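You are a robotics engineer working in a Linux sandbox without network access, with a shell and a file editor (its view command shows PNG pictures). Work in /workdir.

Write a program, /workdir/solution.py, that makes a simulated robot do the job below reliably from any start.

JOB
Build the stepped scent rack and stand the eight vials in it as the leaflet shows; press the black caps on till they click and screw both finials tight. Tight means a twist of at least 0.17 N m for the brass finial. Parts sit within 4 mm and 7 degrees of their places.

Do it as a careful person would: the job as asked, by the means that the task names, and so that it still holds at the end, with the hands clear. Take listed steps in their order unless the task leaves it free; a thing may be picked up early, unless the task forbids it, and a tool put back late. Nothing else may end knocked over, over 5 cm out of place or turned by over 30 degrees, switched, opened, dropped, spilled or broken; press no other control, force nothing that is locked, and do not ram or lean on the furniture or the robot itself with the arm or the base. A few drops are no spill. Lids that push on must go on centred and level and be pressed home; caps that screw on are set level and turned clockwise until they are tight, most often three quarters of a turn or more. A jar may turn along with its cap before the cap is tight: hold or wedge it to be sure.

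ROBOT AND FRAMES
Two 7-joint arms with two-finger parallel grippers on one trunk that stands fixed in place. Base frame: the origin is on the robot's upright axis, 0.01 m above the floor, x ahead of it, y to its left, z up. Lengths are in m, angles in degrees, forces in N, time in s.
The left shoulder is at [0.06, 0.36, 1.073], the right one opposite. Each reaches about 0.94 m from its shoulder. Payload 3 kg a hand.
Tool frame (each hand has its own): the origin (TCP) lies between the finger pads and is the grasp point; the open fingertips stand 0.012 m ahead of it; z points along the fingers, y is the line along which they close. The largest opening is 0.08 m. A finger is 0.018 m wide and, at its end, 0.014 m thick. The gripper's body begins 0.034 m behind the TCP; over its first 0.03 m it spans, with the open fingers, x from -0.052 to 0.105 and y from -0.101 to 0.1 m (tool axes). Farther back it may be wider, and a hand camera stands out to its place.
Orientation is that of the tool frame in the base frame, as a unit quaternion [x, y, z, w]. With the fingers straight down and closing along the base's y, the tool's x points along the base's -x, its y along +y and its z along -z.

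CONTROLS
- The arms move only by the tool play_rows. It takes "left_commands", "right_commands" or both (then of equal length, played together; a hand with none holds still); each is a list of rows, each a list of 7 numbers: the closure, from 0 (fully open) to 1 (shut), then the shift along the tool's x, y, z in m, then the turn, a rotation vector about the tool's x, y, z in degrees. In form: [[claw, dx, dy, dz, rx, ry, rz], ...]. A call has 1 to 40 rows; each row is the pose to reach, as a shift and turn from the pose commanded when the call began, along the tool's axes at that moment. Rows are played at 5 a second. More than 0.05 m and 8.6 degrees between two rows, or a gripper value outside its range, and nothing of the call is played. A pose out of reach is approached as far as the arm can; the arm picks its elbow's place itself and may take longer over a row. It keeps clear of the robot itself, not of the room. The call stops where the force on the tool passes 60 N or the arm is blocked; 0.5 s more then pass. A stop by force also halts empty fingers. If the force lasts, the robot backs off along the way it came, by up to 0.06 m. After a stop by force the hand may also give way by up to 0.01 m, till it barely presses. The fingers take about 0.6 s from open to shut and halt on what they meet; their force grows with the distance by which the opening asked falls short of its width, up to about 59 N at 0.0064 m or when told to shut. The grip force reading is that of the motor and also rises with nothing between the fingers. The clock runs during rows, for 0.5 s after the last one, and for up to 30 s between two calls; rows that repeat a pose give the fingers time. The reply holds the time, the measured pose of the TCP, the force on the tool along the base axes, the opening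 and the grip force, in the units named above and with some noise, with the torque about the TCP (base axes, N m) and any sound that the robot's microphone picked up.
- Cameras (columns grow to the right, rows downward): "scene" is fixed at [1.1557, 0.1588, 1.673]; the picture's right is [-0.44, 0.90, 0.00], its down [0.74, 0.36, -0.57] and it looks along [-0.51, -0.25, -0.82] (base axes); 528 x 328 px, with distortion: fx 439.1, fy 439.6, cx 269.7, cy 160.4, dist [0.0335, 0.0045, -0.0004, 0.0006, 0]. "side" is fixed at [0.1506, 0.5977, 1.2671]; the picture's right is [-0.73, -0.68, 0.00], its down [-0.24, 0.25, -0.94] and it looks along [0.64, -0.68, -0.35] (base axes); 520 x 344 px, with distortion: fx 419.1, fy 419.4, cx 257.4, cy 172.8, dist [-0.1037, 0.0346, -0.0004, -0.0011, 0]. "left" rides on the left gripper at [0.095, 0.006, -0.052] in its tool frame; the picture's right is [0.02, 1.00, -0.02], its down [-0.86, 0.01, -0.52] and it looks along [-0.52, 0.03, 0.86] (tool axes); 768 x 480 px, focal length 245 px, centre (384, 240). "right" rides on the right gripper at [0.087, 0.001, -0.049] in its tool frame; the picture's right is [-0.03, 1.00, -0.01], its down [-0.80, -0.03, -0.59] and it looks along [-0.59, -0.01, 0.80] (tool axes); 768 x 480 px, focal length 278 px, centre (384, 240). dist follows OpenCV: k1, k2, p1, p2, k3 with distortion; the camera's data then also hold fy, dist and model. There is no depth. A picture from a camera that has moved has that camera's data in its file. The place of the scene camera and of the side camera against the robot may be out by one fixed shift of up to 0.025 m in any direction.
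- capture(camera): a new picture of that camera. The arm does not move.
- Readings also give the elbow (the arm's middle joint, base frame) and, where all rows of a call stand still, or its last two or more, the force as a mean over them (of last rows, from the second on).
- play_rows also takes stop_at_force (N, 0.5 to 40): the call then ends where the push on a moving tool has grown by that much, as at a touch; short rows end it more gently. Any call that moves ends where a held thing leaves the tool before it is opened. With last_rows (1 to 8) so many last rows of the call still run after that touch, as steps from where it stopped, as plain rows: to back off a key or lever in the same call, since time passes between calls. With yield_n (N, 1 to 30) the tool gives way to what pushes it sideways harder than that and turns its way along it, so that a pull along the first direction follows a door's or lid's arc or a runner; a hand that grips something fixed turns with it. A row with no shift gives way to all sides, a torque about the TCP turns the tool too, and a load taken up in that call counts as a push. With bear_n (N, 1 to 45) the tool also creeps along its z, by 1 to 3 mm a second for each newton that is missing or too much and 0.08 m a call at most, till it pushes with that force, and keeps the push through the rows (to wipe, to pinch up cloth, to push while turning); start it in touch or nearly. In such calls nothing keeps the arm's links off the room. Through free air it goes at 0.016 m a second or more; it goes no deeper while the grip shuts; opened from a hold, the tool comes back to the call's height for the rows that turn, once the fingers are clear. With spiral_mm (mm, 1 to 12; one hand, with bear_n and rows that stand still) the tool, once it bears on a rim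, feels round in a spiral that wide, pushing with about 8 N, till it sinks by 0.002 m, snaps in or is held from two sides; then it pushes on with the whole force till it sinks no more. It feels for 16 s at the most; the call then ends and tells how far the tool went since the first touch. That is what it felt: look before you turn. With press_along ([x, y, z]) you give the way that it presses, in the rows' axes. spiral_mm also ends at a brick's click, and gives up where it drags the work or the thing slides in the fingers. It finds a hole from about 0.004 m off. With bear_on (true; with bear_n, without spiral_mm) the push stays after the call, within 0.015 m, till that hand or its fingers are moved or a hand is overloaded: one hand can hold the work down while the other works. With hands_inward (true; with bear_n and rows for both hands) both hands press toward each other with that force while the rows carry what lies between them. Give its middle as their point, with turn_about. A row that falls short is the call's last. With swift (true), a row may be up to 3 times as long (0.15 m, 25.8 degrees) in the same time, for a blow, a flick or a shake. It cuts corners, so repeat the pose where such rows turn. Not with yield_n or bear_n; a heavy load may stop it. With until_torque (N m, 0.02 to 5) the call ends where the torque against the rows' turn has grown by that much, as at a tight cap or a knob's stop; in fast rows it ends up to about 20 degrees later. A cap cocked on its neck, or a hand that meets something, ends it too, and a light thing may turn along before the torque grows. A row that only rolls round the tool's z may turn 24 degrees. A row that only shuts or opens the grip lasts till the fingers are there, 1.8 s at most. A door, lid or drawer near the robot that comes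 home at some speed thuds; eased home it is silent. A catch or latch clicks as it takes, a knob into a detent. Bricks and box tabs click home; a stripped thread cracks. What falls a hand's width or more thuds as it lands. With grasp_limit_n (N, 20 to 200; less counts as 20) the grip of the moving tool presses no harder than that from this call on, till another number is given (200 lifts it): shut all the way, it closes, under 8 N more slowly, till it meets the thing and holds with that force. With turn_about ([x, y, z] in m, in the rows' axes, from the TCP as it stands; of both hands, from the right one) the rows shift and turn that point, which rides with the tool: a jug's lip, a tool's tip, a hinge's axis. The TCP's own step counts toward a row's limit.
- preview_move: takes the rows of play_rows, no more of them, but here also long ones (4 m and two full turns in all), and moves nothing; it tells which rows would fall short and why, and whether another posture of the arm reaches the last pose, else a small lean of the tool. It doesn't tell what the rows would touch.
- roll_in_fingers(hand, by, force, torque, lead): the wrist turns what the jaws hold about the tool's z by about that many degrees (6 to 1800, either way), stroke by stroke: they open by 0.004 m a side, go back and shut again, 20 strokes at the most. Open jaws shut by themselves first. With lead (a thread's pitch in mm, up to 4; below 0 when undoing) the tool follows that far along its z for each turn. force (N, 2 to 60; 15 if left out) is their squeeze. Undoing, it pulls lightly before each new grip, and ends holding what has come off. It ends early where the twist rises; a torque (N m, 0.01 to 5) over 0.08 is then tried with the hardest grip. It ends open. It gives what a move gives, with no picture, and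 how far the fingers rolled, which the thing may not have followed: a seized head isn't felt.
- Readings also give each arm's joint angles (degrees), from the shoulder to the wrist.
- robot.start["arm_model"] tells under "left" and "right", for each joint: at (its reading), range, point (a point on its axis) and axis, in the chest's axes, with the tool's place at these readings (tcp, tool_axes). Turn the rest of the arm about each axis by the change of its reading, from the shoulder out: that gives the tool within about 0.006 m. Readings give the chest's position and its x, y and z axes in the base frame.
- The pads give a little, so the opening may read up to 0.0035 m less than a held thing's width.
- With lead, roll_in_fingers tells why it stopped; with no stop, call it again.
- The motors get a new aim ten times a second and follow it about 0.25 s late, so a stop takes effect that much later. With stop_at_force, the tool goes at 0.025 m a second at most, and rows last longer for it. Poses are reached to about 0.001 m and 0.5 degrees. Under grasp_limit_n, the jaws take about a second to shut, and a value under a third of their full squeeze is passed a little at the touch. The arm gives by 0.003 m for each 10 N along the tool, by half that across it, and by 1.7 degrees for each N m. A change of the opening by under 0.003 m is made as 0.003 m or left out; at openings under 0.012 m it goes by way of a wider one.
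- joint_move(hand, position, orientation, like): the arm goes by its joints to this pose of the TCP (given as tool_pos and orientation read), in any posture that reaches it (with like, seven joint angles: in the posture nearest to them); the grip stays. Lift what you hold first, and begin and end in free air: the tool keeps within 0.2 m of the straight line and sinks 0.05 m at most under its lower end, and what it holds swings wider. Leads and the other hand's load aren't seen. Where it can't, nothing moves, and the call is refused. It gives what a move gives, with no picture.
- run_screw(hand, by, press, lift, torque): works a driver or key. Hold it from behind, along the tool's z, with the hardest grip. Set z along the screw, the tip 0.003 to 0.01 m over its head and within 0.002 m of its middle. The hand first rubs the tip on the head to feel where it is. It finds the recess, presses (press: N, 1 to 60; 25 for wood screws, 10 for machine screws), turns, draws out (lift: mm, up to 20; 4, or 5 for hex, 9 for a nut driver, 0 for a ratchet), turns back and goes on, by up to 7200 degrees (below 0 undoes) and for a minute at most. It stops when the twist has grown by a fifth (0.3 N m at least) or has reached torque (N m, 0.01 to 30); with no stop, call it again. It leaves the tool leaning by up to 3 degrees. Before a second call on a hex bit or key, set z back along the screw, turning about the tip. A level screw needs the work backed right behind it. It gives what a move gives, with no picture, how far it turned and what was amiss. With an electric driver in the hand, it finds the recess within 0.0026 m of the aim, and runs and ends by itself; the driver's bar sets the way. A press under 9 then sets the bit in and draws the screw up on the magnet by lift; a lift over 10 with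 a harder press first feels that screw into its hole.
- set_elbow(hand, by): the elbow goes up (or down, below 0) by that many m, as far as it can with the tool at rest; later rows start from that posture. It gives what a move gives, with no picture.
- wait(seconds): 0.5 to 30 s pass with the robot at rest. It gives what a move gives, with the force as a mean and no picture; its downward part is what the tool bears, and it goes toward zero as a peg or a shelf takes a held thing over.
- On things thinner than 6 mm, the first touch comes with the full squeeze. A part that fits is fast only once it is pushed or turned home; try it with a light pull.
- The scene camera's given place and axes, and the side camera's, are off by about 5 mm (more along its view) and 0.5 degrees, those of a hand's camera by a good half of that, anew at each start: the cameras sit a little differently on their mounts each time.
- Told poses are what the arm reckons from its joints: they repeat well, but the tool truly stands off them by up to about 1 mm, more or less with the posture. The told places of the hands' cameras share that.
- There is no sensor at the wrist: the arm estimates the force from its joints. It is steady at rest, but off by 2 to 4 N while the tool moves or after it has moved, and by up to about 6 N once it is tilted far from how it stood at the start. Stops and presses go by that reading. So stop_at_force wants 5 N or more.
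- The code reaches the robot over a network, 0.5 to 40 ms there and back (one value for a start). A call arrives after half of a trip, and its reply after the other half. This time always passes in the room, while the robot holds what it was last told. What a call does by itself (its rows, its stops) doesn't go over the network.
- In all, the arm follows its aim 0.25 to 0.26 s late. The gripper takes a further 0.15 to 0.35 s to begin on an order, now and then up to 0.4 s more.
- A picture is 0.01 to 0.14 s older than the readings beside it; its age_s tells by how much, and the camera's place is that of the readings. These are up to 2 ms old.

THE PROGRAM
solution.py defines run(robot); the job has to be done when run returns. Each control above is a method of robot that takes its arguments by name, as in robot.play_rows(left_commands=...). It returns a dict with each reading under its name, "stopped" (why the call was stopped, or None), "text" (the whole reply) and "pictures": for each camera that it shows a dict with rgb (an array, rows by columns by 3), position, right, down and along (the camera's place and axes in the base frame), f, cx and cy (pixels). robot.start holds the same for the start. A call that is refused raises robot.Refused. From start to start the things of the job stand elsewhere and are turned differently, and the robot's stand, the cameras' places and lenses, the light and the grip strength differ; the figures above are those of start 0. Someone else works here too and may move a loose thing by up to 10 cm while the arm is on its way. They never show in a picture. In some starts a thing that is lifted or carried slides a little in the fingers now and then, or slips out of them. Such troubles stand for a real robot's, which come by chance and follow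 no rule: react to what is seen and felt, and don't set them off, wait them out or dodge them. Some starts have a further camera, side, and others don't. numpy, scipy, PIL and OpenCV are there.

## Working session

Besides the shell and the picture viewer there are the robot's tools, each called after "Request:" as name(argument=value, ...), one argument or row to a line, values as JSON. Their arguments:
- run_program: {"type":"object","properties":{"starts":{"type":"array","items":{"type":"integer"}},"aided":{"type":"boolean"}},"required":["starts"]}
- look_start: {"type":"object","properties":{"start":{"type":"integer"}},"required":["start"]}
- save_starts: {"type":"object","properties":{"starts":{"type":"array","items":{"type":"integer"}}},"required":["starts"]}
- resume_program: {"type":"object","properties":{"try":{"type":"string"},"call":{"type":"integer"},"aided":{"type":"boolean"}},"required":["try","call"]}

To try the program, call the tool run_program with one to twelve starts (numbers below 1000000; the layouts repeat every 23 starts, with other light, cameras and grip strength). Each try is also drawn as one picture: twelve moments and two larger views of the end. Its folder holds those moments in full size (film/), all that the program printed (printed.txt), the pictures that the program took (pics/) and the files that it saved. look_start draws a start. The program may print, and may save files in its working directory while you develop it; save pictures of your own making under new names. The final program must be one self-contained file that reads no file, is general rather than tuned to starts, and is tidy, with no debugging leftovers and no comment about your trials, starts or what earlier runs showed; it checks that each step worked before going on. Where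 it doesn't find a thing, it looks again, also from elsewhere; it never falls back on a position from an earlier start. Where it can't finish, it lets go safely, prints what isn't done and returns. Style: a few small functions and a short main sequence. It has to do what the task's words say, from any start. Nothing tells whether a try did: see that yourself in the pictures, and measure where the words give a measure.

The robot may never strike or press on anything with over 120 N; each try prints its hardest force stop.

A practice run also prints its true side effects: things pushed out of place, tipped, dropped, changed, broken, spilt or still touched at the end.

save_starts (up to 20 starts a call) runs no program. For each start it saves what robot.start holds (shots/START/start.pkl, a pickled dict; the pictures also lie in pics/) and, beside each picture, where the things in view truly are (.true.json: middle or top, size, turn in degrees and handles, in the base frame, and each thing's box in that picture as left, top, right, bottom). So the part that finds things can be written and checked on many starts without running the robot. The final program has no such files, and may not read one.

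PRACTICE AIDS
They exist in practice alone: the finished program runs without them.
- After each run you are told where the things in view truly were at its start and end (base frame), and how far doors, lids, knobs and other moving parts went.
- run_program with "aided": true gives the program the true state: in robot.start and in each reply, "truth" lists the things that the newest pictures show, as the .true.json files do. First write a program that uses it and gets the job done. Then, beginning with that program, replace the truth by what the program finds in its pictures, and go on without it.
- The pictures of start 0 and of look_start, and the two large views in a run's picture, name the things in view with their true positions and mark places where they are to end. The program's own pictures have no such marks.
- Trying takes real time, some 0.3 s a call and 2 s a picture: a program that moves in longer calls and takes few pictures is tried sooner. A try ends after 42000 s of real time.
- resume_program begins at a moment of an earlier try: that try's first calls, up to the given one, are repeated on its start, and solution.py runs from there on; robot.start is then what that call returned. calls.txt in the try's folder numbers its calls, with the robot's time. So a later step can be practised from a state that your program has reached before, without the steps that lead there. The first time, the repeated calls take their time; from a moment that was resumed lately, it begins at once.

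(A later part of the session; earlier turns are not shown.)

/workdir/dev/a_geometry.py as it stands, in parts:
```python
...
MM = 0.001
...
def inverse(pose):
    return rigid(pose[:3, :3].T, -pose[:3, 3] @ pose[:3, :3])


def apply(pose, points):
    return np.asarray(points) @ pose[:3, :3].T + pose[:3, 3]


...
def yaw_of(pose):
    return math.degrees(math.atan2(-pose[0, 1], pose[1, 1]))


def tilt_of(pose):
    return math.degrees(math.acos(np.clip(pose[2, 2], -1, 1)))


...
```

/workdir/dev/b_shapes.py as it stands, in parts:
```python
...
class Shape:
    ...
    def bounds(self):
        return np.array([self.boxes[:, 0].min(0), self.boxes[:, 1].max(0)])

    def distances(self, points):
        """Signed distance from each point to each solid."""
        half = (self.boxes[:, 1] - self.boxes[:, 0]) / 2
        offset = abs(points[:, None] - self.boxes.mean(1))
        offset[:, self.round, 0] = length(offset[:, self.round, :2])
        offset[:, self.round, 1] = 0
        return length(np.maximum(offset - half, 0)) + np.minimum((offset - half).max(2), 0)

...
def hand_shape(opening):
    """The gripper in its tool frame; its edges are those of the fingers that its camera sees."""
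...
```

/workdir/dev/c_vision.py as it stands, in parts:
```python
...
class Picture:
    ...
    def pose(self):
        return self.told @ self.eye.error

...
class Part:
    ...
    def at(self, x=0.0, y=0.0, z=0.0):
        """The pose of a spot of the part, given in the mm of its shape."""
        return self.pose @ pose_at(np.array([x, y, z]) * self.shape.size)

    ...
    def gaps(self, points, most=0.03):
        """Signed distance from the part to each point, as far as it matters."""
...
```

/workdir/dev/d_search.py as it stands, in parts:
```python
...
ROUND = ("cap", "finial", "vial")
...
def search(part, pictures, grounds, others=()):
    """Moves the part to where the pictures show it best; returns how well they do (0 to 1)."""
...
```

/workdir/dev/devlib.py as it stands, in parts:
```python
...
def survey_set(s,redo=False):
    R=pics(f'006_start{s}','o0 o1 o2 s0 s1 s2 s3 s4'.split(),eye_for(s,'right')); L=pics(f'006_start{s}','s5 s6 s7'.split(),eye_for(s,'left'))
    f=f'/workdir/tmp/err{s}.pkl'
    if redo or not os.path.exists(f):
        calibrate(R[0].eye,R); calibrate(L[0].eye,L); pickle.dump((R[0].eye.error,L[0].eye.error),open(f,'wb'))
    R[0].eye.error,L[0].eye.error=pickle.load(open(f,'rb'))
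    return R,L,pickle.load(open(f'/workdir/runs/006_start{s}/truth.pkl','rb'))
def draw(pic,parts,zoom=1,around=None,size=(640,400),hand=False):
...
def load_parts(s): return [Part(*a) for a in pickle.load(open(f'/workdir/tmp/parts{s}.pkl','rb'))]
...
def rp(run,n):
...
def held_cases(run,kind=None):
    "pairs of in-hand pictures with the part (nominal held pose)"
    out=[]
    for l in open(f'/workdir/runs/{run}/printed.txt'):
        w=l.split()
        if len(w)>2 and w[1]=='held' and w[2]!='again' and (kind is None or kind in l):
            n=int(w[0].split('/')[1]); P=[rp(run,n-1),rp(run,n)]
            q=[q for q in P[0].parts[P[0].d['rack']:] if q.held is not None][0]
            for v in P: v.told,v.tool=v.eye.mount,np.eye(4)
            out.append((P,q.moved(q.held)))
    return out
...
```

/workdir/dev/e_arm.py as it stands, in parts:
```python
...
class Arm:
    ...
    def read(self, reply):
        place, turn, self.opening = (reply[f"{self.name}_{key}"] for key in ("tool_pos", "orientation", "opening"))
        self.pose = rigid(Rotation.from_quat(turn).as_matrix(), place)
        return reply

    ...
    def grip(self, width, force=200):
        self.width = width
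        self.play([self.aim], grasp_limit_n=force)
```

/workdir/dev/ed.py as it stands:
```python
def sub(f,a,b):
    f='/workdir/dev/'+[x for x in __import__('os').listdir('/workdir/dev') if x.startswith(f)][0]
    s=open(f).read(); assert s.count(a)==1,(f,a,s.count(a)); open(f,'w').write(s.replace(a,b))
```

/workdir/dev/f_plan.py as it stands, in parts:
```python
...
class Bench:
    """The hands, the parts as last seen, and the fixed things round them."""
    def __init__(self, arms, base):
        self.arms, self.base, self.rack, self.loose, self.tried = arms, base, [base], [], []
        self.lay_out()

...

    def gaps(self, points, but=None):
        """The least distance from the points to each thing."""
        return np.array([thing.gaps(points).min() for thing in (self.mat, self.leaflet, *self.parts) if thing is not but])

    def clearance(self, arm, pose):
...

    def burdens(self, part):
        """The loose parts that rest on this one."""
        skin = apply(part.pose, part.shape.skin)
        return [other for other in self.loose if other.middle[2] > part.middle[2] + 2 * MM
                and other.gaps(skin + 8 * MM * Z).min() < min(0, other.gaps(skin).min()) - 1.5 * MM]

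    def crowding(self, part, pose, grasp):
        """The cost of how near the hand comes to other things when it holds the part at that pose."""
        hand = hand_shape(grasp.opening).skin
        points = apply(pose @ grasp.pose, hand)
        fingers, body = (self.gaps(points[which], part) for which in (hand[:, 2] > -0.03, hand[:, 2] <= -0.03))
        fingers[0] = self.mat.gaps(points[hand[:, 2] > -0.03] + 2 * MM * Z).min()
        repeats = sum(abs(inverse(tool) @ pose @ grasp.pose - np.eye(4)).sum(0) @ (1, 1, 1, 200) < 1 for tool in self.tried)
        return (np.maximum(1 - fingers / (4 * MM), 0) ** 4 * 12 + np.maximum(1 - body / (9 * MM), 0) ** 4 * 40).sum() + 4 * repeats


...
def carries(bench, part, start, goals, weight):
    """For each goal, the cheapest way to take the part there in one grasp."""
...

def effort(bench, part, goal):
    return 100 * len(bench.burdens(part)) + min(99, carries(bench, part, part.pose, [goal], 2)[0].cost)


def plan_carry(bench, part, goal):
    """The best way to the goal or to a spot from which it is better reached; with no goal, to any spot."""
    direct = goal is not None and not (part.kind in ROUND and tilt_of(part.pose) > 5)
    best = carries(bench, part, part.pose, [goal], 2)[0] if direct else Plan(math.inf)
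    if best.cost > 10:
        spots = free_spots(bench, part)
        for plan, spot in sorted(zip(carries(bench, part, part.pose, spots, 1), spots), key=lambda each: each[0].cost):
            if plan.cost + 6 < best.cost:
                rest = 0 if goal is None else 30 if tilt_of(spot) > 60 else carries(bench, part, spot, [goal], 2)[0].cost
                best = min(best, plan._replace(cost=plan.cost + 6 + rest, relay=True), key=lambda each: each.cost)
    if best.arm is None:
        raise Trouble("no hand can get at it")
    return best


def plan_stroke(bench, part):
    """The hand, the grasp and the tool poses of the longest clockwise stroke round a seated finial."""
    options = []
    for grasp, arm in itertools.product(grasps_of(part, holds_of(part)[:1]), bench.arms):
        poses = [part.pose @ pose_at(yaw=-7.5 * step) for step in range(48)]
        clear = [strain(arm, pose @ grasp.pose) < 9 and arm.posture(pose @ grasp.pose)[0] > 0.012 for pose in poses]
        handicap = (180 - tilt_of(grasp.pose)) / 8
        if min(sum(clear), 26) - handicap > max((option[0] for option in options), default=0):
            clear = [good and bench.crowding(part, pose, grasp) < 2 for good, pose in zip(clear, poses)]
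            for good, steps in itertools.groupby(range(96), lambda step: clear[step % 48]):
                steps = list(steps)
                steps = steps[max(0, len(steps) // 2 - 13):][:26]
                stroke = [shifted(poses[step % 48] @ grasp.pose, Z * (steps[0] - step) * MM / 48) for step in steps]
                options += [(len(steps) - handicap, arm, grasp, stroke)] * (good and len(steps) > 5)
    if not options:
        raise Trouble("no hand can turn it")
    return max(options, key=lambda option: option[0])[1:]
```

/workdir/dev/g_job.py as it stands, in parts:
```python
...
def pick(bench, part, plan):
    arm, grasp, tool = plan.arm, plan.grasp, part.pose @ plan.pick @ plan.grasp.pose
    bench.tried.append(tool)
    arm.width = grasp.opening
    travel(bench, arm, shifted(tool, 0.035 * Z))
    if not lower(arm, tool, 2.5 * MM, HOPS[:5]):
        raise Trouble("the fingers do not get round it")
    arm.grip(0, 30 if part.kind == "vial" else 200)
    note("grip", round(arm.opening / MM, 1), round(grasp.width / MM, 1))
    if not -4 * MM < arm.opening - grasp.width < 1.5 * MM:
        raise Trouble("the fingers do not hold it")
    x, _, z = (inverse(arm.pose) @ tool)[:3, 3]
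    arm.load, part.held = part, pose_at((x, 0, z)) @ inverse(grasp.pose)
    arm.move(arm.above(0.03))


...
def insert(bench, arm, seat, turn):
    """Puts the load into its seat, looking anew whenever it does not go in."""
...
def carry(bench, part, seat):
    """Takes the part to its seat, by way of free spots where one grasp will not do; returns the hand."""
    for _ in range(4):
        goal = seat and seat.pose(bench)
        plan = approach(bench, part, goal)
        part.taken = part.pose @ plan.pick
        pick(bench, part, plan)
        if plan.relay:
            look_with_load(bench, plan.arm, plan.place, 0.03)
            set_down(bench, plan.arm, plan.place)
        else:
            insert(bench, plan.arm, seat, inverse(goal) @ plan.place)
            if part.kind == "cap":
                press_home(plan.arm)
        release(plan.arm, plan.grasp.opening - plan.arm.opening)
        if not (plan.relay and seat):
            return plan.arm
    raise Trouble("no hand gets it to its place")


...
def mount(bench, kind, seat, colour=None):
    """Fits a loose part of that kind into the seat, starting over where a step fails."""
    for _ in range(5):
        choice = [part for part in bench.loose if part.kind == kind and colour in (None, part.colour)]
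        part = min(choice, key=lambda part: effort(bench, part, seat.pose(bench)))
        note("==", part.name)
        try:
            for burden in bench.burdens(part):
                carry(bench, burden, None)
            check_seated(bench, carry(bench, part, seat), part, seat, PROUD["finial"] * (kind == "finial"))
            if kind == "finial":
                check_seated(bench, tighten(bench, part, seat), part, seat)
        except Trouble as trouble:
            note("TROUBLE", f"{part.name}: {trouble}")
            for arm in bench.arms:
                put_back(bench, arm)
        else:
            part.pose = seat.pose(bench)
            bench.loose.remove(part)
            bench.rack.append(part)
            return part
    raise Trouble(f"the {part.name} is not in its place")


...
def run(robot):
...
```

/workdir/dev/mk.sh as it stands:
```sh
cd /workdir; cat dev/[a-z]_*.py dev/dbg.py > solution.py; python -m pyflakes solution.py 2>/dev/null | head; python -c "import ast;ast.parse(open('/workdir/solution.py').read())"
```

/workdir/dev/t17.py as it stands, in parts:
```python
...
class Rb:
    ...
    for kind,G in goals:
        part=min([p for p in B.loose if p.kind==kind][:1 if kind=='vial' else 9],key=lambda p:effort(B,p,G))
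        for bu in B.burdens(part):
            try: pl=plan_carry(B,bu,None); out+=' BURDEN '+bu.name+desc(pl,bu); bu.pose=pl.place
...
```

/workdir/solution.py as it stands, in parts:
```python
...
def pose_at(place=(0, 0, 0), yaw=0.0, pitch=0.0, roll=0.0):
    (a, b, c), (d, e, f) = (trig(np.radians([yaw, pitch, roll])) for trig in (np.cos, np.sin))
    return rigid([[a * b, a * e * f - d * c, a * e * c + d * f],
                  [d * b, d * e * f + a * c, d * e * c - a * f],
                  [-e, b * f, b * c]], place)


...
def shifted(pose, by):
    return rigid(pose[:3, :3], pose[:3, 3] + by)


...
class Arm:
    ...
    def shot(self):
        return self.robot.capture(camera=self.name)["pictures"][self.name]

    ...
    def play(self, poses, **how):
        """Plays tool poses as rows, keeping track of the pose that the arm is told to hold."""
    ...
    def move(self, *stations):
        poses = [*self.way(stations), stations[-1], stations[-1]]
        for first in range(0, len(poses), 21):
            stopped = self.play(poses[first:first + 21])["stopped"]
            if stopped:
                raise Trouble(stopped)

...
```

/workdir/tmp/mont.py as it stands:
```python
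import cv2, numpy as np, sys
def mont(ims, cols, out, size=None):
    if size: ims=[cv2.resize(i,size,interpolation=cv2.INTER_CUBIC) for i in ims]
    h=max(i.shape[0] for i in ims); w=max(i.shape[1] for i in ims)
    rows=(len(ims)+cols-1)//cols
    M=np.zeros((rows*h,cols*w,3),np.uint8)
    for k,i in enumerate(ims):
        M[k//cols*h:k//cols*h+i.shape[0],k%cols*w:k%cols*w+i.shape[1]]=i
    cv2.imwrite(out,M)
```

```bash
cd /workdir; kill -- -$(cat /tmp/bash_jobs.1000/8d320e8aa1f2/pid); cat > dev/t25.py <<'E'
exec(open('/workdir/dev/t17.py').read().split('for s in map')[0])
s=21
P=load_parts(s)[:-1]; rb=Rb(s); B=Bench([Arm(rb,'right'),Arm(rb,'left')],P[0]); B.loose=P[1:]; b=B.base
print(len(hand_shape(.03).skin),[(p.kind[:5],len(p.shape.skin)) for p in P[::3]])
for p in P[1:4]: print(p.name,apply(inverse(b.pose),p.middle)*1000,yaw_of(p.pose),tilt_of(p.pose),[o.name for o in B.burdens(p)])
import cProfile
v=[p for p in P if p.kind=='vial'][1]
cProfile.run('print(plan_carry(B,v,b.at(40,28,94)).cost)','/tmp/prof'); import pstats; pstats.Stats('/tmp/prof').sort_stats('cumtime').print_stats(12)
E
python dev/t25.py | cut -c1-130 | grep -v '^$'
```

```text
4180 [('base', 3370), ('two w', 1296), ('vial', 526), ('vial', 526), ('vial', 526), ('cap', 164), ('finia', 398)]
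maple three well rail [ -41.7686 -249.7063   13.4224] -18.703635750462038 0.7385529583651657 []
maple three well rail [-124.7349 -311.1011   12.7406] 22.05044149108064 8.232601188812728 []
maple two well rail [  36.9749 -219.9462   13.6006] -7.659646159927218 0.40647323728769746 []
8.84107024826504
Mon Jan  4 12:05:40 2027    /tmp/prof
         17337146 function calls in 71.000 seconds
   Ordered by: cumulative time
   List reduced from 149 to 12 due to restriction <12>
   ncalls  tottime  percall  cumtime  percall filename:lineno(function)
        1    0.000    0.000   71.001   71.001 {built-in method builtins.exec}
        1    0.000    0.000   71.001   71.001 <string>:1(<module>)
        1    0.000    0.000   71.001   71.001 /workdir/dev/f_plan.py:134(plan_carry)
        7    0.023    0.003   70.604   10.086 /workdir/dev/f_plan.py:103(carries)
     2624    0.131    0.000   70.038    0.027 /workdir/dev/f_plan.py:94(best_turn)
     5698    0.576    0.000   66.258    0.012 /workdir/dev/f_plan.py:44(crowding)
   249606    9.312    0.000   64.482    0.000 /workdir/dev/c_vision.py:190(gaps)
    17094    0.451    0.000   60.253    0.004 /workdir/dev/f_plan.py:48(<genexpr>)
    11564    0.340    0.000   60.189    0.005 /workdir/dev/f_plan.py:28(gaps)
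   249606   12.332    0.000   37.249    0.000 /workdir/dev/b_shapes.py:69(distances)
  1753153   27.342    0.000   27.342    0.000 {method 'reduce' of 'numpy.ufunc' objects}
   249709    0.151    0.000   11.553    0.000 {method 'max' of 'numpy.ndarray' objects}
```

```bash
cd /workdir && python - <<'E'
import sys; sys.path.insert(0,'/workdir/dev')
from ed import sub
sub('f_',"""    def gaps(self, points, but=None):
        \"\"\"The least distance from the points to each thing.\"\"\"
        return np.array([thing.gaps(points).min() for thing in (self.mat, self.leaflet, *self.parts) if thing is not but])
""","""    def gaps(self, points, but=None, most=0.03):
        \"\"\"The least distance from the points to each thing, the mat first.\"\"\"
        points = np.ascontiguousarray(points.T)
        box = points.min(1) - most, points.max(1) + most
        return np.array([thing.gap(points, box, most) for thing in (self.mat, self.leaflet, *self.parts) if thing is not but])
""")
sub('f_',"""        fingers, body = (self.gaps(points[which], part) for which in (hand[:, 2] > -0.03, hand[:, 2] <= -0.03))
        fingers[0] = self.mat.gaps(points[hand[:, 2] > -0.03] + 2 * MM * Z).min()
        repeats = sum(abs(inverse(tool) @ pose @ grasp.pose - np.eye(4)).sum(0) @ (1, 1, 1, 200) < 1 for tool in self.tried)
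""","""        fingers, body = self.gaps(points[hand[:, 2] > -0.03], part, 4 * MM), self.gaps(points[hand[:, 2] <= -0.03], part, 9 * MM)
        fingers[0] = self.mat.gaps(points[hand[:, 2] > -0.01] + 2 * MM * Z).min()
        repeats = (abs(self.tried - pose @ grasp.pose).sum(1) @ (1, 1, 1, 200) < 1).sum()
""")
sub('f_',"[base], [], []","[base], [], np.zeros((0, 4, 4))")
sub('g_',"bench.tried.append(tool)","bench.tried = np.concatenate([bench.tried, [tool]])")
sub('f_',"""                options += [(len(steps) - handicap, arm, grasp, stroke)] * (good and len(steps) > 5)
""","""                if good and len(steps) > 5:
                    options.append((len(steps) - handicap, arm, grasp, stroke))
""")
s=open('dev/c_vision.py').read().rstrip()+'''

    def gap(self, columns, box, most):
        """The least distance from the part to points that lie in a box, as far as it matters."""
        reach, middle = abs(self.pose[:3, :3]) @ (self.shape.bounds[1] - self.shape.bounds[0]) / 2, self.middle
        if (middle + reach < box[0]).any() or (middle - reach > box[1]).any():
            return most
        local = self.pose[:3, :3].T @ (columns - self.pose[:3, 3:])
        lows, highs = self.shape.boxes.transpose(1, 0, 2)[..., None]
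        near = ((local > lows - most) & (local < highs + most)).all(1).any(0)
        return min(most, self.shape.distances(local.T[near]).min()) if near.any() else most


'''
open('dev/c_vision.py','w').write(s)
E
python dev/t25.py | cut -c1-130 | grep -v '^$' | tail -15; cat > dev/t22.py <<'E'
from devlib import *
R,L,T=survey_set(21); P=load_parts(21)[:-1]
cv2.imwrite('/workdir/tmp/a.png',np.hstack([draw(R[i],P[1:4],2.5,P[2].at(20,-30)[:3,3],(700,500)) for i in (3,4)]))
E
cd dev; python t22.py
```

```text
   Ordered by: cumulative time
   List reduced from 152 to 12 due to restriction <12>
   ncalls  tottime  percall  cumtime  percall filename:lineno(function)
        1    0.000    0.000   19.080   19.080 {built-in method builtins.exec}
        1    0.000    0.000   19.080   19.080 <string>:1(<module>)
        1    0.000    0.000   19.079   19.079 /workdir/dev/f_plan.py:136(plan_carry)
        7    0.021    0.003   18.944    2.706 /workdir/dev/f_plan.py:105(carries)
     2624    0.060    0.000   18.430    0.007 /workdir/dev/f_plan.py:96(best_turn)
     5698    0.872    0.000   14.846    0.003 /workdir/dev/f_plan.py:46(crowding)
    11564    0.206    0.000   11.277    0.001 /workdir/dev/f_plan.py:28(gaps)
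   242844    5.172    0.000   10.898    0.000 /workdir/dev/c_vision.py:198(gap)
    24752    1.204    0.000    3.839    0.000 /workdir/dev/b_shapes.py:69(distances)
   882093    3.298    0.000    3.298    0.000 {method 'reduce' of 'numpy.ufunc' objects}
     2632    0.036    0.000    3.201    0.001 {built-in method builtins.sorted}
     6762    0.211    0.000    2.756    0.000 /workdir/dev/c_vision.py:190(gaps)
```

View /workdir/tmp/a.png

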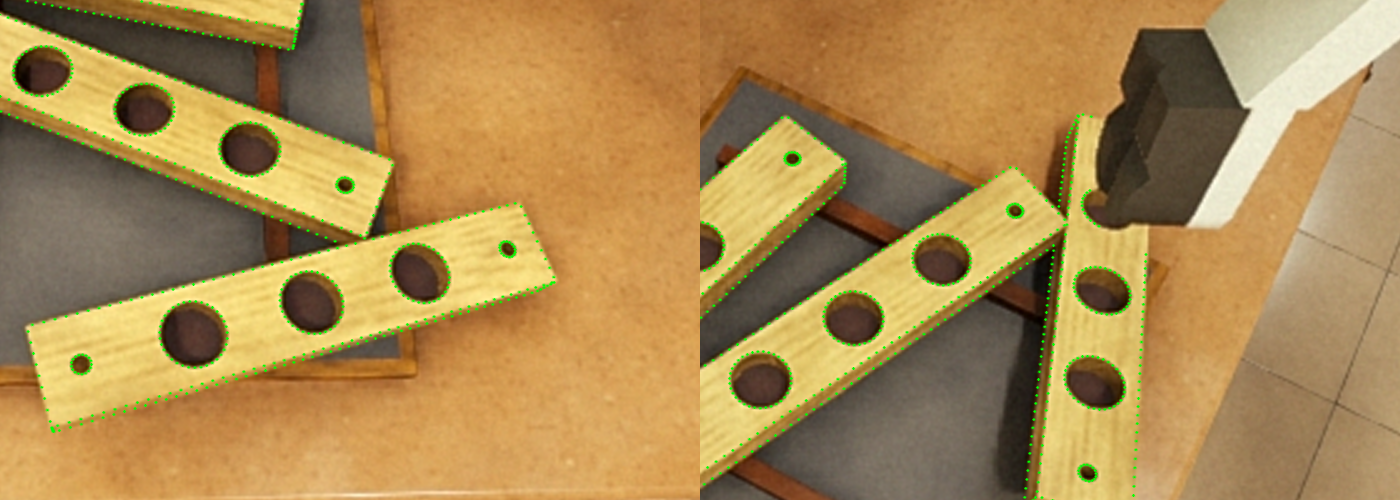

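```bash
cd /workdir && python - <<'E'
import sys; sys.path.insert(0,'/workdir/dev')
from ed import sub
s=open('dev/f_plan.py').read(); a=s.index("    def burdens"); b=s.index("    def crowding"); open('dev/f_plan.py','w').write(s[:a]+s[b:])
sub('f_','''def effort(bench, part, goal):
    return 100 * len(bench.burdens(part)) + min(99, carries(bench, part, part.pose, [goal], 2)[0].cost)


''','')
sub('f_',"; with no goal, to any spot","")
sub('f_',"direct = goal is not None and not (part.kind in ROUND and tilt_of(part.pose) > 5)","direct = part.kind not in ROUND or tilt_of(part.pose) < 5")
sub('f_',"rest = 0 if goal is None else 30","rest = 30")
sub('g_',"""            for burden in bench.burdens(part):
                carry(bench, burden, None)
""","")
sub('g_',"effort(bench, part, seat.pose(bench))","carries(bench, part, part.pose, [seat.pose(bench)], 2)[0].cost")
sub('g_',"goal = seat and seat.pose(bench)","goal = seat.pose(bench)")
sub('g_',"if not (plan.relay and seat):","if not plan.relay:")
sub('t17',"effort(B,p,G)","carries(B,p,p.pose,[G],2)[0].cost")
sub('t17',"B.burdens(part)","[]")
E
cat > dev/log.py <<'E'
"compact log of runs: python dev/log.py 017 [start]"
import sys,glob,re
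for d in sorted(glob.glob(f'/workdir/runs/{sys.argv[1]}_start'+(sys.argv[2] if len(sys.argv)>2 else '*'))):
    out='\n### '+d.split('/')[-1]; hop=0
    for l in open(d+'/printed.txt'):
        l=l.rstrip(); w=l.split()
        if not w or w==['end']: continue
        if not re.match(r'\d+/\d+$',w[0]): out+='\n'+l[:200]; continue
        t=w[1]; rest=re.sub(r'\s+',' ',' '.join(w[2:])).replace('[ ','[').replace(' ]',']')
        m=re.search(r' (\d\.\d\d) ',l); sup=float(m.group(1)) if m else 1
        m=re.search(r'd\[(.*?)\] r\[(.*?)\]',l); dd=[abs(float(x)) for x in m.group(1).split()] if m else [0]; rr=[abs(float(x)) for x in m.group(2).split()][:2] if m else [0]
        short=rest[rest.find('0.'):] if m else rest
        if t=='==': out+=' |'+w[0]+' '+w[-1][:3].upper()
        elif t=='found':
            if sup<.62 or int(w[-1])>4: out+=' found(%s)'%rest
        elif t=='plan':
            if 'RELAY' in l or int(re.search(r'(\d+)\[w',l).group(1))>6: out+=' '+rest
        elif t=='settled':
            if sup<.68 or max(dd)>3: out+=' set(%s)'%short
        elif t in('held','rack','mouth'):
            if sup<.5 or max(dd)>1.6: out+=' %s(%s)'%(t,short if t!='rack' else sup)
        elif t=='placed':
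            if sup<.58 or max(dd)>1.5 or max(rr)>3: out+=' placed(%s)'%short
        elif t=='lower':
            if w[2]!='0': out+=' h%s:%s'%(w[2],rest.split(']')[0].split()[-1])
            if 'heard' in l: out+=' '+re.search(r'heard: \w+',l).group(0)
        elif t=='grip':
            if abs(float(w[2])-float(w[3])+1)>1.3: out+=' grip(%s)'%rest
        elif t=='press':
            out+=' p'+w[2]+''.join(re.findall(r'heard: (\w+)',l))
        elif t=='twist': out+=' tw(%s)'%' '.join(w[2:5])+('' if 'torque' in l else rest)
        else: out+=' %s@%s(%s)'%(t,w[0],short[:130])
    print(out)
E
bash dev/mk.sh
```

```text
(no output)
```

Request:
run_program(
  starts=[12,6,19,3],
)

```text
start 12: the program ran to its end; ended at 925 s after 521 calls; force stops 0; side effects: none; picture: runs/017_start12/film.png
truly, at the start (base frame, m): stepped side middle [0.695, 0.017, 0.879], turned 92.0 degrees; stepped side middle [0.693, 0.068, 0.879], turned 92.0 degrees; three well rail middle [0.684, -0.375, 0.84], turned 90.0 degrees; red essence vial middle [0.691, 0.185, 0.852], turned -120.0 degrees; green essence vial middle [0.636, 0.095, 0.852], turned 60.0 degrees; teal essence vial middle [0.67, 0.115, 0.852], turned 95.0 degrees; three well rail middle [0.738, -0.406, 0.84], turned 90.0 degrees; orange essence vial middle [0.724, 0.168, 0.852], turned -144.0 degrees; yellow essence vial middle [0.619, 0.139, 0.852], turned 140.0 degrees; blue essence vial middle [0.757, 0.106, 0.852], turned -71.0 degrees; two well rail middle [0.59, -0.397, 0.84], turned 76.0 degrees; pink essence vial middle [0.559, 0.172, 0.852], turned -24.0 degrees; purple essence vial middle [0.595, 0.096, 0.852], turned -175.0 degrees; black pin cap middle [0.556, -0.052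, 0.834], turned -56.0 degrees; black pin cap middle [0.608, -0.086, 0.834], turned -174.0 degrees; black pin cap middle [0.598, -0.007, 0.834], turned 67.0 degrees
truly, at the end (base frame, m): stepped side middle [0.709, -0.227, 0.885], turned -88.0 degrees; stepped side middle [0.701, -0.051, 0.885], turned -88.0 degrees; three well rail middle [0.706, -0.139, 0.894], turned 93.0 degrees; red essence vial middle [0.691, 0.185, 0.852], turned -120.0 degrees; green essence vial middle [0.636, 0.095, 0.852], turned 60.0 degrees; teal essence vial middle [0.67, 0.115, 0.852], turned 95.0 degrees; three well rail middle [0.667, -0.141, 0.867], turned 93.0 degrees; orange essence vial middle [0.725, 0.168, 0.852], turned -144.0 degrees; yellow essence vial middle [0.619, 0.139, 0.852], turned 140.0 degrees; blue essence vial middle [0.757, 0.106, 0.852], turned -71.0 degrees; two well rail middle [0.745, -0.138, 0.921], turned 92.0 degrees; pink essence vial middle [0.56, 0.172, 0.852], turned -24.0 degrees; purple essence vial middle [0.595, 0.096, 0.852], turned -175.0 degrees; black pin cap middle [0.67, -0.228, 0.881], turned -69.0 degrees; black pin cap middle [0.709, -0.227, 0.909], turned -157.0 degrees; black pin cap middle [0.662, -0.053, 0.881], turned 99.0 degrees
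                                                                                                                                                                                                                                                                                                                                                                                                                                                                                                                                                                                                                                                                                                                                                                                                                                                                                                                                                                                                                                                                                                                                                                                                                                                                                                                                                                                                                                                                                                                                                                                                                                                                                                                                                                                                                                                                                                                                                                                                                                                                                                                                                                                                                                                                                                                                                                                                                                                                                                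                                                                                                end

start 6: the program ran to its end; ended at 1067 s after 748 calls; force stops 0; side effects: none; picture: runs/017_start6/film.png
truly, at the start (base frame, m): stepped side middle [0.739, -0.064, 0.881], turned 93.0 degrees; stepped side middle [0.737, -0.014, 0.881], turned 93.0 degrees; three well rail middle [0.723, -0.452, 0.842], turned 87.0 degrees; red essence vial middle [0.674, 0.115, 0.854], turned -50.0 degrees; green essence vial middle [0.63, 0.105, 0.854], turned -135.0 degrees; orange essence vial middle [0.764, 0.048, 0.854], turned 12.0 degrees; three well rail middle [0.642, -0.462, 0.842], turned 84.0 degrees; pink essence vial middle [0.596, -0.003, 0.854], turned -132.0 degrees; yellow essence vial middle [0.785, 0.076, 0.854], turned -10.0 degrees; teal essence vial middle [0.661, 0.036, 0.854], turned 43.0 degrees; two well rail middle [0.785, -0.445, 0.842], turned 80.0 degrees; purple essence vial middle [0.714, 0.108, 0.854], turned 10.0 degrees; blue essence vial middle [0.725, 0.034, 0.854], turned 111.0 degrees; black pin cap middle [0.638, -0.014, 0.836], turned -90.0 degrees; black pin cap middle [0.579, -0.077, 0.828], turned 85.0 degrees; black pin cap middle [0.652, -0.185, 0.836], turned -180.0 degrees
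truly, at the end (base frame, m): stepped side middle [0.73, -0.138, 0.898], turned -83.0 degrees; stepped side middle [0.756, -0.31, 0.898], turned -82.0 degrees; three well rail middle [0.744, -0.224, 0.907], turned 99.0 degrees; red essence vial middle [0.675, 0.115, 0.854], turned -50.0 degrees; green essence vial middle [0.63, 0.105, 0.854], turned -135.0 degrees; orange essence vial middle [0.764, 0.048, 0.854], turned 12.0 degrees; three well rail middle [0.705, -0.229, 0.88], turned 99.0 degrees; pink essence vial middle [0.597, -0.003, 0.854], turned -132.0 degrees; yellow essence vial middle [0.785, 0.076, 0.854], turned -10.0 degrees; teal essence vial middle [0.661, 0.036, 0.854], turned 43.0 degrees; two well rail middle [0.782, -0.218, 0.934], turned 98.0 degrees; purple essence vial middle [0.714, 0.108, 0.854], turned 10.0 degrees; blue essence vial middle [0.725, 0.034, 0.854], turned 111.0 degrees; black pin cap middle [0.756, -0.31, 0.922], turned -82.0 degrees; black pin cap middle [0.73, -0.138, 0.922], turned 93.0 degrees; black pin cap middle [0.692, -0.143, 0.895], turned -172.0 degrees
                                                                                                                                                                                                                                                                                                                                                                                                                                                                                                                                                                                                                                                                                                                                                                                                                                                                                                                                                                                                                                                                                                                                                                                                                                                                                                                       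                                                                                                                                                                                                                                                                                                                                                                                                                                                                                                                                                                                                                                                                                                                                                                                                                                                                                                                                                                                                                                                                                                                                                                                                                                                                         end

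start 19: the program ran to its end; ended at 1068 s after 746 calls; force stops 0; side effects: none; picture: runs/017_start19/film.png
truly, at the start (base frame, m): stepped side middle [0.796, -0.203, 0.887], turned 84.0 degrees; stepped side middle [0.814, -0.14, 0.887], turned 83.0 degrees; three well rail middle [0.799, -0.58, 0.85], turned 74.0 degrees; red essence vial middle [0.681, -0.102, 0.861], turned -66.0 degrees; purple essence vial middle [0.737, -0.089, 0.861], turned -59.0 degrees; teal essence vial middle [0.761, -0.036, 0.861], turned 48.0 degrees; three well rail middle [0.648, -0.595, 0.85], turned 90.0 degrees; yellow essence vial middle [0.819, -0.074, 0.861], turned -78.0 degrees; pink essence vial middle [0.708, -0.143, 0.861], turned -88.0 degrees; blue essence vial middle [0.696, -0.011, 0.861], turned 2.0 degrees; two well rail middle [0.736, -0.575, 0.85], turned -104.0 degrees; orange essence vial middle [0.869, -0.067, 0.861], turned -113.0 degrees; green essence vial middle [0.842, -0.1, 0.861], turned 112.0 degrees; black pin cap middle [0.646, -0.168, 0.836], turned -170.0 degrees; black pin cap middle [0.652, -0.254, 0.844], turned 132.0 degrees; black pin cap middle [0.691, -0.18, 0.844], turned -59.0 degrees
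truly, at the end (base frame, m): stepped side middle [0.754, -0.232, 0.887], turned -95.0 degrees; stepped side middle [0.742, -0.398, 0.904], turned -94.0 degrees; three well rail middle [0.748, -0.314, 0.904], turned 86.0 degrees; red essence vial middle [0.681, -0.102, 0.861], turned -66.0 degrees; purple essence vial middle [0.737, -0.089, 0.861], turned -59.0 degrees; teal essence vial middle [0.762, -0.036, 0.861], turned 48.0 degrees; three well rail middle [0.711, -0.315, 0.878], turned 86.0 degrees; yellow essence vial middle [0.819, -0.074, 0.861], turned -78.0 degrees; pink essence vial middle [0.708, -0.143, 0.861], turned -88.0 degrees; blue essence vial middle [0.696, -0.011, 0.861], turned 2.0 degrees; two well rail middle [0.786, -0.314, 0.93], turned -93.0 degrees; orange essence vial middle [0.869, -0.067, 0.861], turned -113.0 degrees; green essence vial middle [0.842, -0.1, 0.861], turned 112.0 degrees; black pin cap middle [0.754, -0.229, 0.909], turned -160.0 degrees; black pin cap middle [0.705, -0.396, 0.9], turned 127.0 degrees; black pin cap middle [0.717, -0.229, 0.883], turned -139.0 degrees
                                                                                                                                                                                                                                                                                                                                                                                                                                                                                                                                                                                                                                                                                                                                                                                                                                                                                                                                                                                                                                                                                                                                                                                                                                                                                                             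                                                                                                                                                                                                                                                                                                                                                                                                                                                                                                                                                                                                                                                                                                                                                                                                                                                                                                                                                                                                                                                                                                                                                                                                                                                                                   end

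start 3: the program ran to its end; ended at 661 s after 399 calls; force stops 0; side effects: none; picture: runs/017_start3/film.png
truly, at the start (base frame, m): stepped side middle [0.747, 0.059, 0.889], turned 91.0 degrees; stepped side middle [0.747, 0.111, 0.889], turned 91.0 degrees; three well rail middle [0.718, -0.348, 0.85], turned 91.0 degrees; red essence vial middle [0.694, 0.215, 0.862], turned -86.0 degrees; teal essence vial middle [0.726, 0.158, 0.862], turned 127.0 degrees; purple essence vial middle [0.744, 0.235, 0.862], turned 129.0 degrees; three well rail middle [0.611, -0.389, 0.846], turned 94.0 degrees; pink essence vial middle [0.684, 0.152, 0.862], turned -72.0 degrees; orange essence vial middle [0.782, 0.173, 0.862], turned 73.0 degrees; green essence vial middle [0.628, 0.2, 0.862], turned -2.0 degrees; two well rail middle [0.779, -0.335, 0.85], turned 84.0 degrees; yellow essence vial middle [0.623, 0.114, 0.862], turned 46.0 degrees; blue essence vial middle [0.618, 0.16, 0.862], turned 152.0 degrees; black pin cap middle [0.588, -0.074, 0.836], turned -88.0 degrees; black pin cap middle [0.656, 0.071, 0.844], turned 166.0 degrees; black pin cap middle [0.59, -0.168, 0.836], turned -8.0 degrees
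truly, at the end (base frame, m): stepped side middle [0.754, -0.189, 0.895], turned -89.0 degrees; stepped side middle [0.752, -0.01, 0.895], turned -89.0 degrees; three well rail middle [0.714, -0.1, 0.877], turned 91.0 degrees; red essence vial middle [0.695, 0.215, 0.862], turned -86.0 degrees; teal essence vial middle [0.726, 0.158, 0.862], turned 127.0 degrees; purple essence vial middle [0.744, 0.235, 0.862], turned 129.0 degrees; three well rail middle [0.754, -0.099, 0.905], turned 91.0 degrees; pink essence vial middle [0.684, 0.152, 0.862], turned -72.0 degrees; orange essence vial middle [0.782, 0.173, 0.862], turned 73.0 degrees; green essence vial middle [0.628, 0.2, 0.862], turned -2.0 degrees; two well rail middle [0.794, -0.099, 0.932], turned 91.0 degrees; yellow essence vial middle [0.623, 0.114, 0.862], turned 46.0 degrees; blue essence vial middle [0.619, 0.16, 0.862], turned 152.0 degrees; black pin cap middle [0.754, -0.189, 0.919], turned -72.0 degrees; black pin cap middle [0.712, -0.011, 0.891], turned -148.0 degrees; black pin cap middle [0.752, -0.01, 0.919], turned 23.0 degrees
                                                                                                                                                                                                                                                                                                                                                                                                                                                                                                                                                                                                                                                                                                                                                                                                                                                                                                                                                                                                                                                                                                                                                                                                                                                                                                                           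                                                                                                                                                                                                                                                                                                                                                                                                                                                                                                                                                                                                                                                                                                                                                                                                                                                                                                                                                                                                                                                                                                                                                                                                                                                                     end
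```

```bash
cd /workdir && python dev/log.py 017 | grep -v '^ ' | cut -c1-1500
```

```text
### 017_start12 found(brass finial 0.68 [542.3 -144.5 832.7] yaw -0.2 tilt 23) |31/13 SID |56/19 SID placed(0.67 d[0.3 -0.5 -2.5] r[0.7 2.4 0.1]) |79/25 RAI |100/31 RAI |121/37 CAP p12snap |143/43 CAP p12snap |166/49 CAP p12snap |189/55 CAP p12snap |211/61 RAI |232/67 FIN mouth(0.00 d[0. 0. 0.] r[0. 0. 0.]) placed(0.76 d[-0.1 0.1 4.5] r[0. 0. 14.8]) stroke@253/73(right 26 150 0) tw(3 14 -0.03) tw(4 4 -0.02) tw(12 16 0.18) tw(13 1 0.31) mouth(0.00 d[0. 0. 0.] r[0. 0. 0.]) |309/75 FIN right RELAY 8[w24/34 14/11>3/12] TROUBLE@321/78(brass finial: stopped in row 4 (right hand): the held thing left the tool; the commanded pose is now the measured one) |323/78 FIN right RELAY 8[w24/34 -14/11>3/12] set(0.15 d[5. 1.6 -10.1] r[-5.6 -14.2 -0.4]) sought@327/80(0.47 d[76.9 -269.5 7.3] r[46.9 63.6 -93.8]) sought@348/90(0.45 d[77.9 -272.4 6.6] r[-12.2 1. 2.8]) sought@371/100(0.50 d[79.6 -274.3 6.9] r[-1.6 21.3 1.]) TROUBLE@371/100(brass finial: it is not seen) |371/100 FIN right RELAY 8[w24/34 -14/11>3/12] set(0.12 d[6.5 -5.3 13.2] r[23.2 -37.7 -0.3]) sought@377/102(0.49 d[77.4 -269.6 6.2] r[47.5 91.1 -73.3]) sought@398/112(0.44 d[77.8 -272.4 6.5] r[-11.9 1. 2.]) sought@421/122(0.51 d[82.1 -273.2 7.] r[-3.7 41.4 -1.]) TROUBLE@421/122(brass finial: it is not seen) |421/122 FIN right RELAY 8[w24/34 -14/11>3/12] set(0.13 d[0.8 -0.7 -7.8] r[-2.4 21.2 -3.2]) sought@427/124(0.51 d[85.2 -278. 3.3] r[23.4 93.1 -49.2]) sought@448/134(0.45 d[78.6 -273.1 5.2] r[-10.9 -0.3 2.5]) sought@471/144(0.48 d[
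Traceback (most recent call last):
<run_path>.Trouble: the brass finial is not in its place

### 017_start19 |31/13 SID |56/19 SID |79/25 RAI |100/31 RAI |121/37 CAP p12 p20snap |144/43 CAP h1:11.9 h2:5. p12snap |170/49 CAP p12 p20snap |193/55 CAP p12snap |215/61 RAI |236/67 FIN mouth(0.00 d[0. 0. 0.] r[0. 0. 0.]) placed(0.82 d[-0.3 -0. 4.9] r[0. 0. 15.1]) stroke@257/73(right 26 135 0) tw(2 22 -0.01) tw(4 15 -0.08) tw(11 9 -0.02) tw(12 7 -0.02) tw(13 3 0.06) tw(14 1 0.17) tw(15 0 0.09) tw(16 1 0.2) tw(17 0 0.11) tw(18 1 0.16) TROUBLE@336/73(brass finial: it does not get tight) |338/73 FIN slid@350/77(0.72 d[0.4 0.1 0.1] r[-0.8 -3.4 -0.]) rack(0.18) mouth(0.00 d[0. 0. 0.] r[0. 0. 0.]) h1:14.3 h2:14.3 h3:14.3 h4:14.4 h5:14.2 h6:14.2 h7:14.4 h8:14.4 h9:14.4 h10:14.3 rack(0.19) mouth(0.00 d[0. 0. 0.] r[0. 0. 0.]) h1:15. h2:14.9 h3:15. h4:15.1 h5:15. h6:15. h7:15.3 h8:14.9 h9:15. h10:14.9 rack(0.19) mouth(0.00 d[0. 0. 0.] r[0. 0. 0.]) h1:14.9 h2:14.8 h3:14.8 h4:14.8 h5:14.9 h6:14.7 h7:14.9 h8:14.9 h9:14.7 h10:14.7 TROUBLE@430/81(brass finial: it does not go into its place) |440/83 FIN rack(0.17) mouth(0.00 d[0. 0. 0.] r[0. 0. 0.]) h1:14. h2:14.4 h3:14.3 h4:14.4 h5:14.2 h6:14.1 h7:14.4 h8:14.3 h9:14.1 h10:14.3 rack(0.18) mouth(0.00 d[0. 0. 0.] r[0. 0. 0.]) h1:15.3 h2:15.1 h3:15.3 h4:15.2 h5:15. h6:15. h7:15.3 h8:15.2 h9:15. h10:15.1 rack(0.17) mouth(0.00 d[0. 0. 0.] r[0. 0. 0.]) h1:15.5 h2:15.4 h3:15.6 h4:15.6 h5:15.4 h6:15.4 h7:15.5 h8:15.6 h9:15.4 h10:15.5 TROUBLE@532/91(brass finial: it does not go into its place) |542/93 FIN rack(0.22) mouth(0.00 d[0. 0. 0.] r[0. 0. 0.
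Traceback (most recent call last):
<run_path>.Trouble: the brass finial is not in its place

### 017_start3 found(maple three well rail 0.77 [610.6 -388.1 846.9] yaw 3.7 tilt 16) found(brass finial 0.41 [566.7 -264. 842.8] yaw -0.1 tilt 0) |31/13 SID |56/19 SID |80/25 RAI |102/31 RAI |123/37 CAP slid@135/41(0.94 d[1. -0. -1.1] r[-0.1 0.2 0.]) p12 p20snap |146/43 CAP p12 p20snap |170/49 CAP p12 p20 p30snap |195/55 CAP p12 p20snap |218/61 RAI |239/67 FIN set(0.43 d[0.6 0.1 -2.2] r[5.7 25.1 -1.5]) sought@243/69(0.48 d[-2.5 -3.6 -7.9] r[81.2 49.6 -92.4]) sought@264/79(0.45 d[0.3 -0. -0.1] r[0. 0. 0.2]) sought@287/89(0.49 d[0.2 -0.1 0.9] r[0. 0. 0.1]) TROUBLE@287/89(brass finial: it is not seen) |287/89 FIN set(0.32 d[6.2 0.6 0.4] r[-25.1 -17.4 2.3]) sought@293/91(0.47 d[-1.9 -3.9 -8.6] r[82. 44.6 -98.3]) sought@314/101(0.43 d[0.3 0.1 0.1] r[0. 0. -0.3]) sought@337/111(0.50 d[-0. -1. -0.5] r[0. 0. -0.2]) TROUBLE@337/111(brass finial: it is not seen) |337/111 FIN set(0.44 d[3.7 0.1 -7.3] r[-5. 26.3 -0.]) sought@343/113(0.45 d[2. 0.6 -4.] r[-3.3 23.1 1.2]) sought@364/123(0.44 d[0.1 0. 0.8] r[0. 0. 0.3]) sought@387/133(0.50 d[0.2 0. 0.4] r[0. 0. 0.8]) TROUBLE@387/133(brass finial: it is not seen) |387/133 FIN set(0.36 d[7.3 0.6 -3.3] r[0. 0. -2.4]) sought@393/135(0.75 d[-3.2 0.7 -5.5] r[159.9 16.8 -80.2]) right RELAY 39[w25/30 -170/67>1/60]
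ook
Refused: row 1 steps farther than a row can; nothing moved

### 017_start6 found(brass finial 0.60 [608.9 -310.1 840.1] yaw 0.0 tilt 0) |31/13 SID |56/19 SID |79/25 RAI |100/31 RAI |121/37 CAP p12 p20snap |144/43 CAP slid@156/47(0.91 d[-1.3 -0. 0.7] r[0.2 0.2 0.]) p12 p20snap |167/49 CAP slid@179/53(0.92 d[-1.8 -0. 1.2] r[0.1 -0.4 0.]) h1:4.2 p12 p20snap |192/55 CAP slid@204/59(0.83 d[-2. -0.1 1.8] r[0. 5.5 -0.]) h1:4.2 p12 p20snap |217/61 RAI |238/67 FIN mouth(0.00 d[0. 0. 0.] r[0. 0. 0.]) placed(0.71 d[-0.2 -0.8 5.9] r[0. 0. 15.]) stroke@259/73(right 26 143 0) tw(2 5 -0.02) tw(5 3 -0.01) tw(6 9 0.1) tw(8 2 -0.04) tw(9 9 0.0) tw(10 12 -0.02) tw(11 3 -0.02) tw(12 5 -0.03) tw(14 24 -0.01) tw(17 6 -0.04) TROUBLE@338/73(brass finial: it does not get tight) |340/73 FIN rack(0.18) mouth(0.00 d[0. 0. 0.] r[0. 0. 0.]) h1:14.2 h2:14. h3:14.2 h4:14.3 h5:14.2 h6:14.2 h7:14.1 h8:14.2 h9:14.3 h10:13.8 rack(0.17) mouth(0.00 d[0. 0. 0.] r[0. 0. 0.]) h1:13.9 h2:14.3 h3:14.1 h4:14. h5:14.1 h6:14.1 h7:14.1 h8:14.3 h9:14.2 h10:14.2 rack(0.18) mouth(0.00 d[0. 0. 0.] r[0. 0. 0.]) h1:14.3 h2:14.1 h3:14.1 h4:14.3 h5:14.3 h6:14.1 h7:14.2 h8:14.6 h9:14. h10:14.2 TROUBLE@432/81(brass finial: it does not go into its place) |442/83 FIN rack(0.2) mouth(0.00 d[0. 0. 0.] r[0. 0. 0.]) h1:12.9 h2:12.9 h3:12.8 h4:12.9 h5:12.9 h6:12.9 h7:12.8 h8:12.8 h9:12.8 h10:12.9 rack(0.19) mouth(0.00 d[0. 0. 0.] r[0. 0. 0.]) h1:13.6 h2:13.6 h3:13.6 h4:13.5 h5:13.7 h6:13.7 h7:13.6 h8:13.5 h9:13.5 h10:13.3 rack(0.2) mouth(0.00 d[0. 0. 0.] r[0. 0. 0.]) h1:14. h2:13.6 h3:13.8 h4:13.7
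Traceback (most recent call last):
<run_path>.Trouble: the brass finial is not in its place
```

```bash
cd /workdir && grep -A8 "^309/75 ==" runs/017_start12/printed.txt | cut -c1-150; cat > dev/t22.py <<'E'
from devlib import *
ims=[]
for run,n in (('017_start12',77),('017_start12',78),('017_start12',79),('017_start12',84)):
    p=rp(run,n); ims.append(draw(p,[q for q in p.parts if q.kind=='finial'],1,None,(768,480)))
cv2.imwrite('/workdir/tmp/a.png',np.vstack([np.hstack(ims[:2]),np.hstack(ims[2:])]))
E
cd dev; python t22.py
```

```text
309/75 == brass finial
309/75 plan right RELAY 8[w24/34 14/11>3/12]
314/77 settled brass finial 0.83 d[-0.3 -0.1  0.7] r[0.4 1.3 0. ]
316/77 lower 0 [ 0.2 -0.4 -0.5] 
317/77 grip 22.6 24.2
321/78 TROUBLE brass finial: stopped in row 4 (right hand): the held thing left the tool; the commanded pose is now the measured one
323/78 == brass finial
323/78 plan right RELAY 8[w24/34 -14/11>3/12]
327/80 settled brass finial 0.15 d[  5.    1.6 -10.1] r[ -5.6 -14.2  -0.4]
```

View /workdir/tmp/a.png

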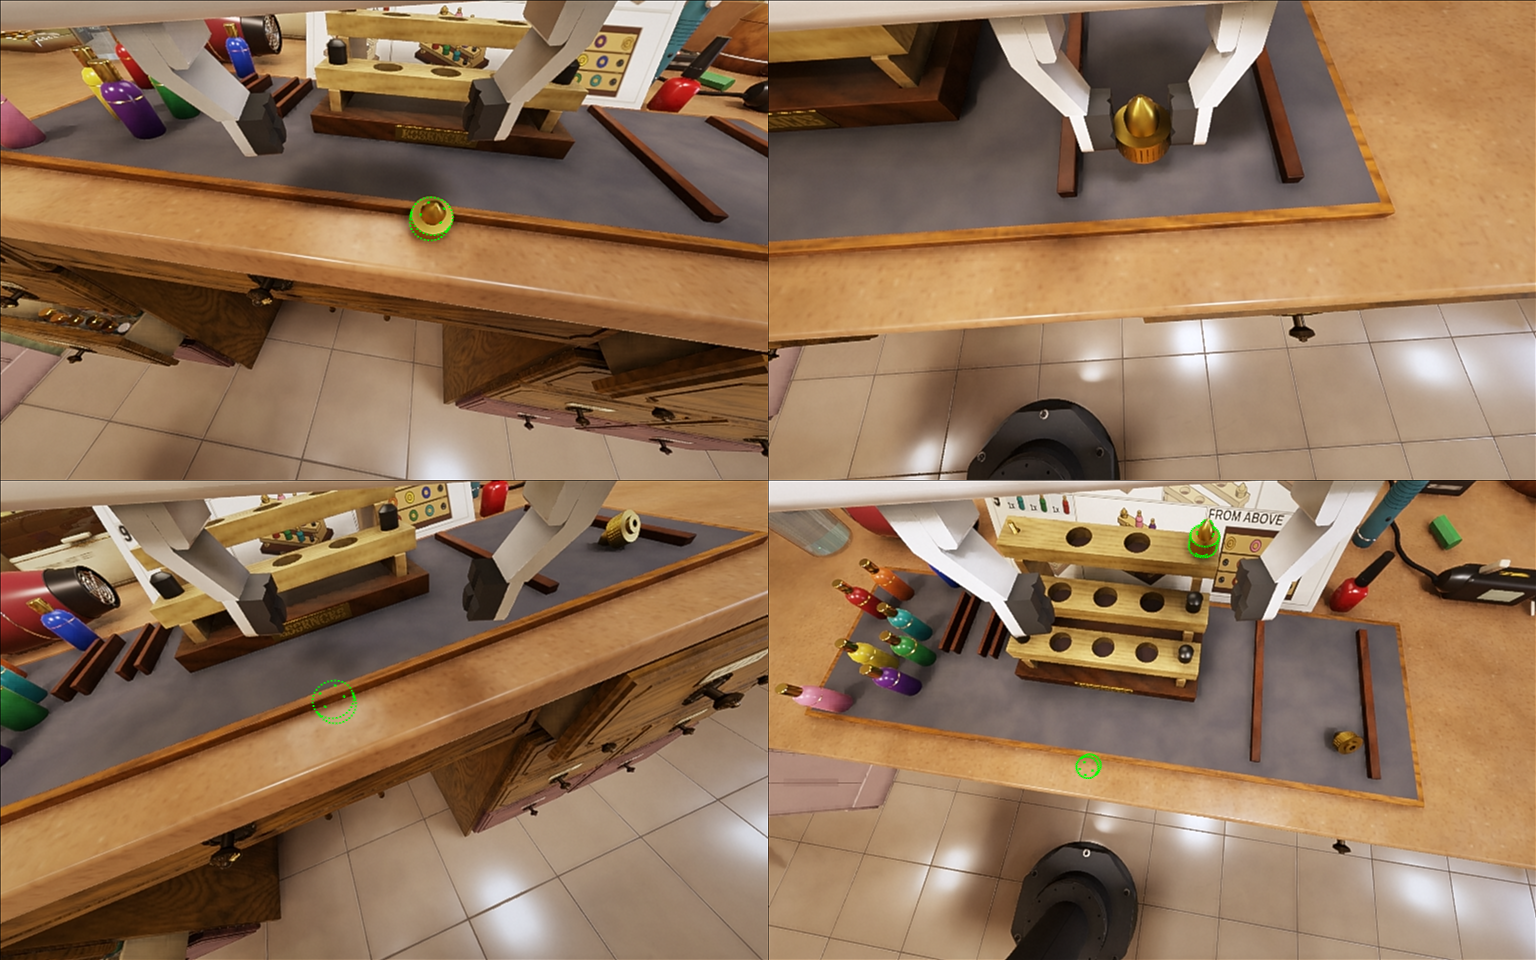

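```bash
cd /workdir
cat > dev/x4.py <<'E'
def run(robot):
    A=Arm(robot,'right'); T=A.pose@pose_at(yaw=100); A.width=.034
    def snap(n): cv2.imwrite(n+'.png',np.asarray(A.shot()['rgb'])[::-1,::-1,::-1])
    A.move(T); snap('a0')
    for k,(force,dz,step,n) in enumerate(((200,0,4,12),(25,0,4,12),(200,-2,4,12),(200,0,12,5))):
        U=shifted(T,dz*MM*Z); A.move(U); A.grip(0,force); m0=A.play([U]*3); out=[]
        for i in range(n):
            r=A.play([U@pose_at(yaw=step*(i+.5)),U@pose_at(yaw=step*(i+1))]); out.append(round(r['right_moment'][2]-m0['right_moment'][2],2))
            if 'heard' in r['text']: print(r['text'][-100:])
        hold=[round(A.play([A.aim]*5)['right_moment'][2]-m0['right_moment'][2],2) for _ in range(2)]
        A.width=.034; r2=A.play([A.aim]*3)
        print(force,dz,step,m0['right_finger_force'],m0['right_opening'],r['right_opening'],out,hold,round(r2['right_moment'][2]-m0['right_moment'][2],2))
        A.move(T); snap('a%d'%(k+1))
E
cat dev/[a-f]_*.py dev/x4.py > solution.py
```

```text
(no output)
```

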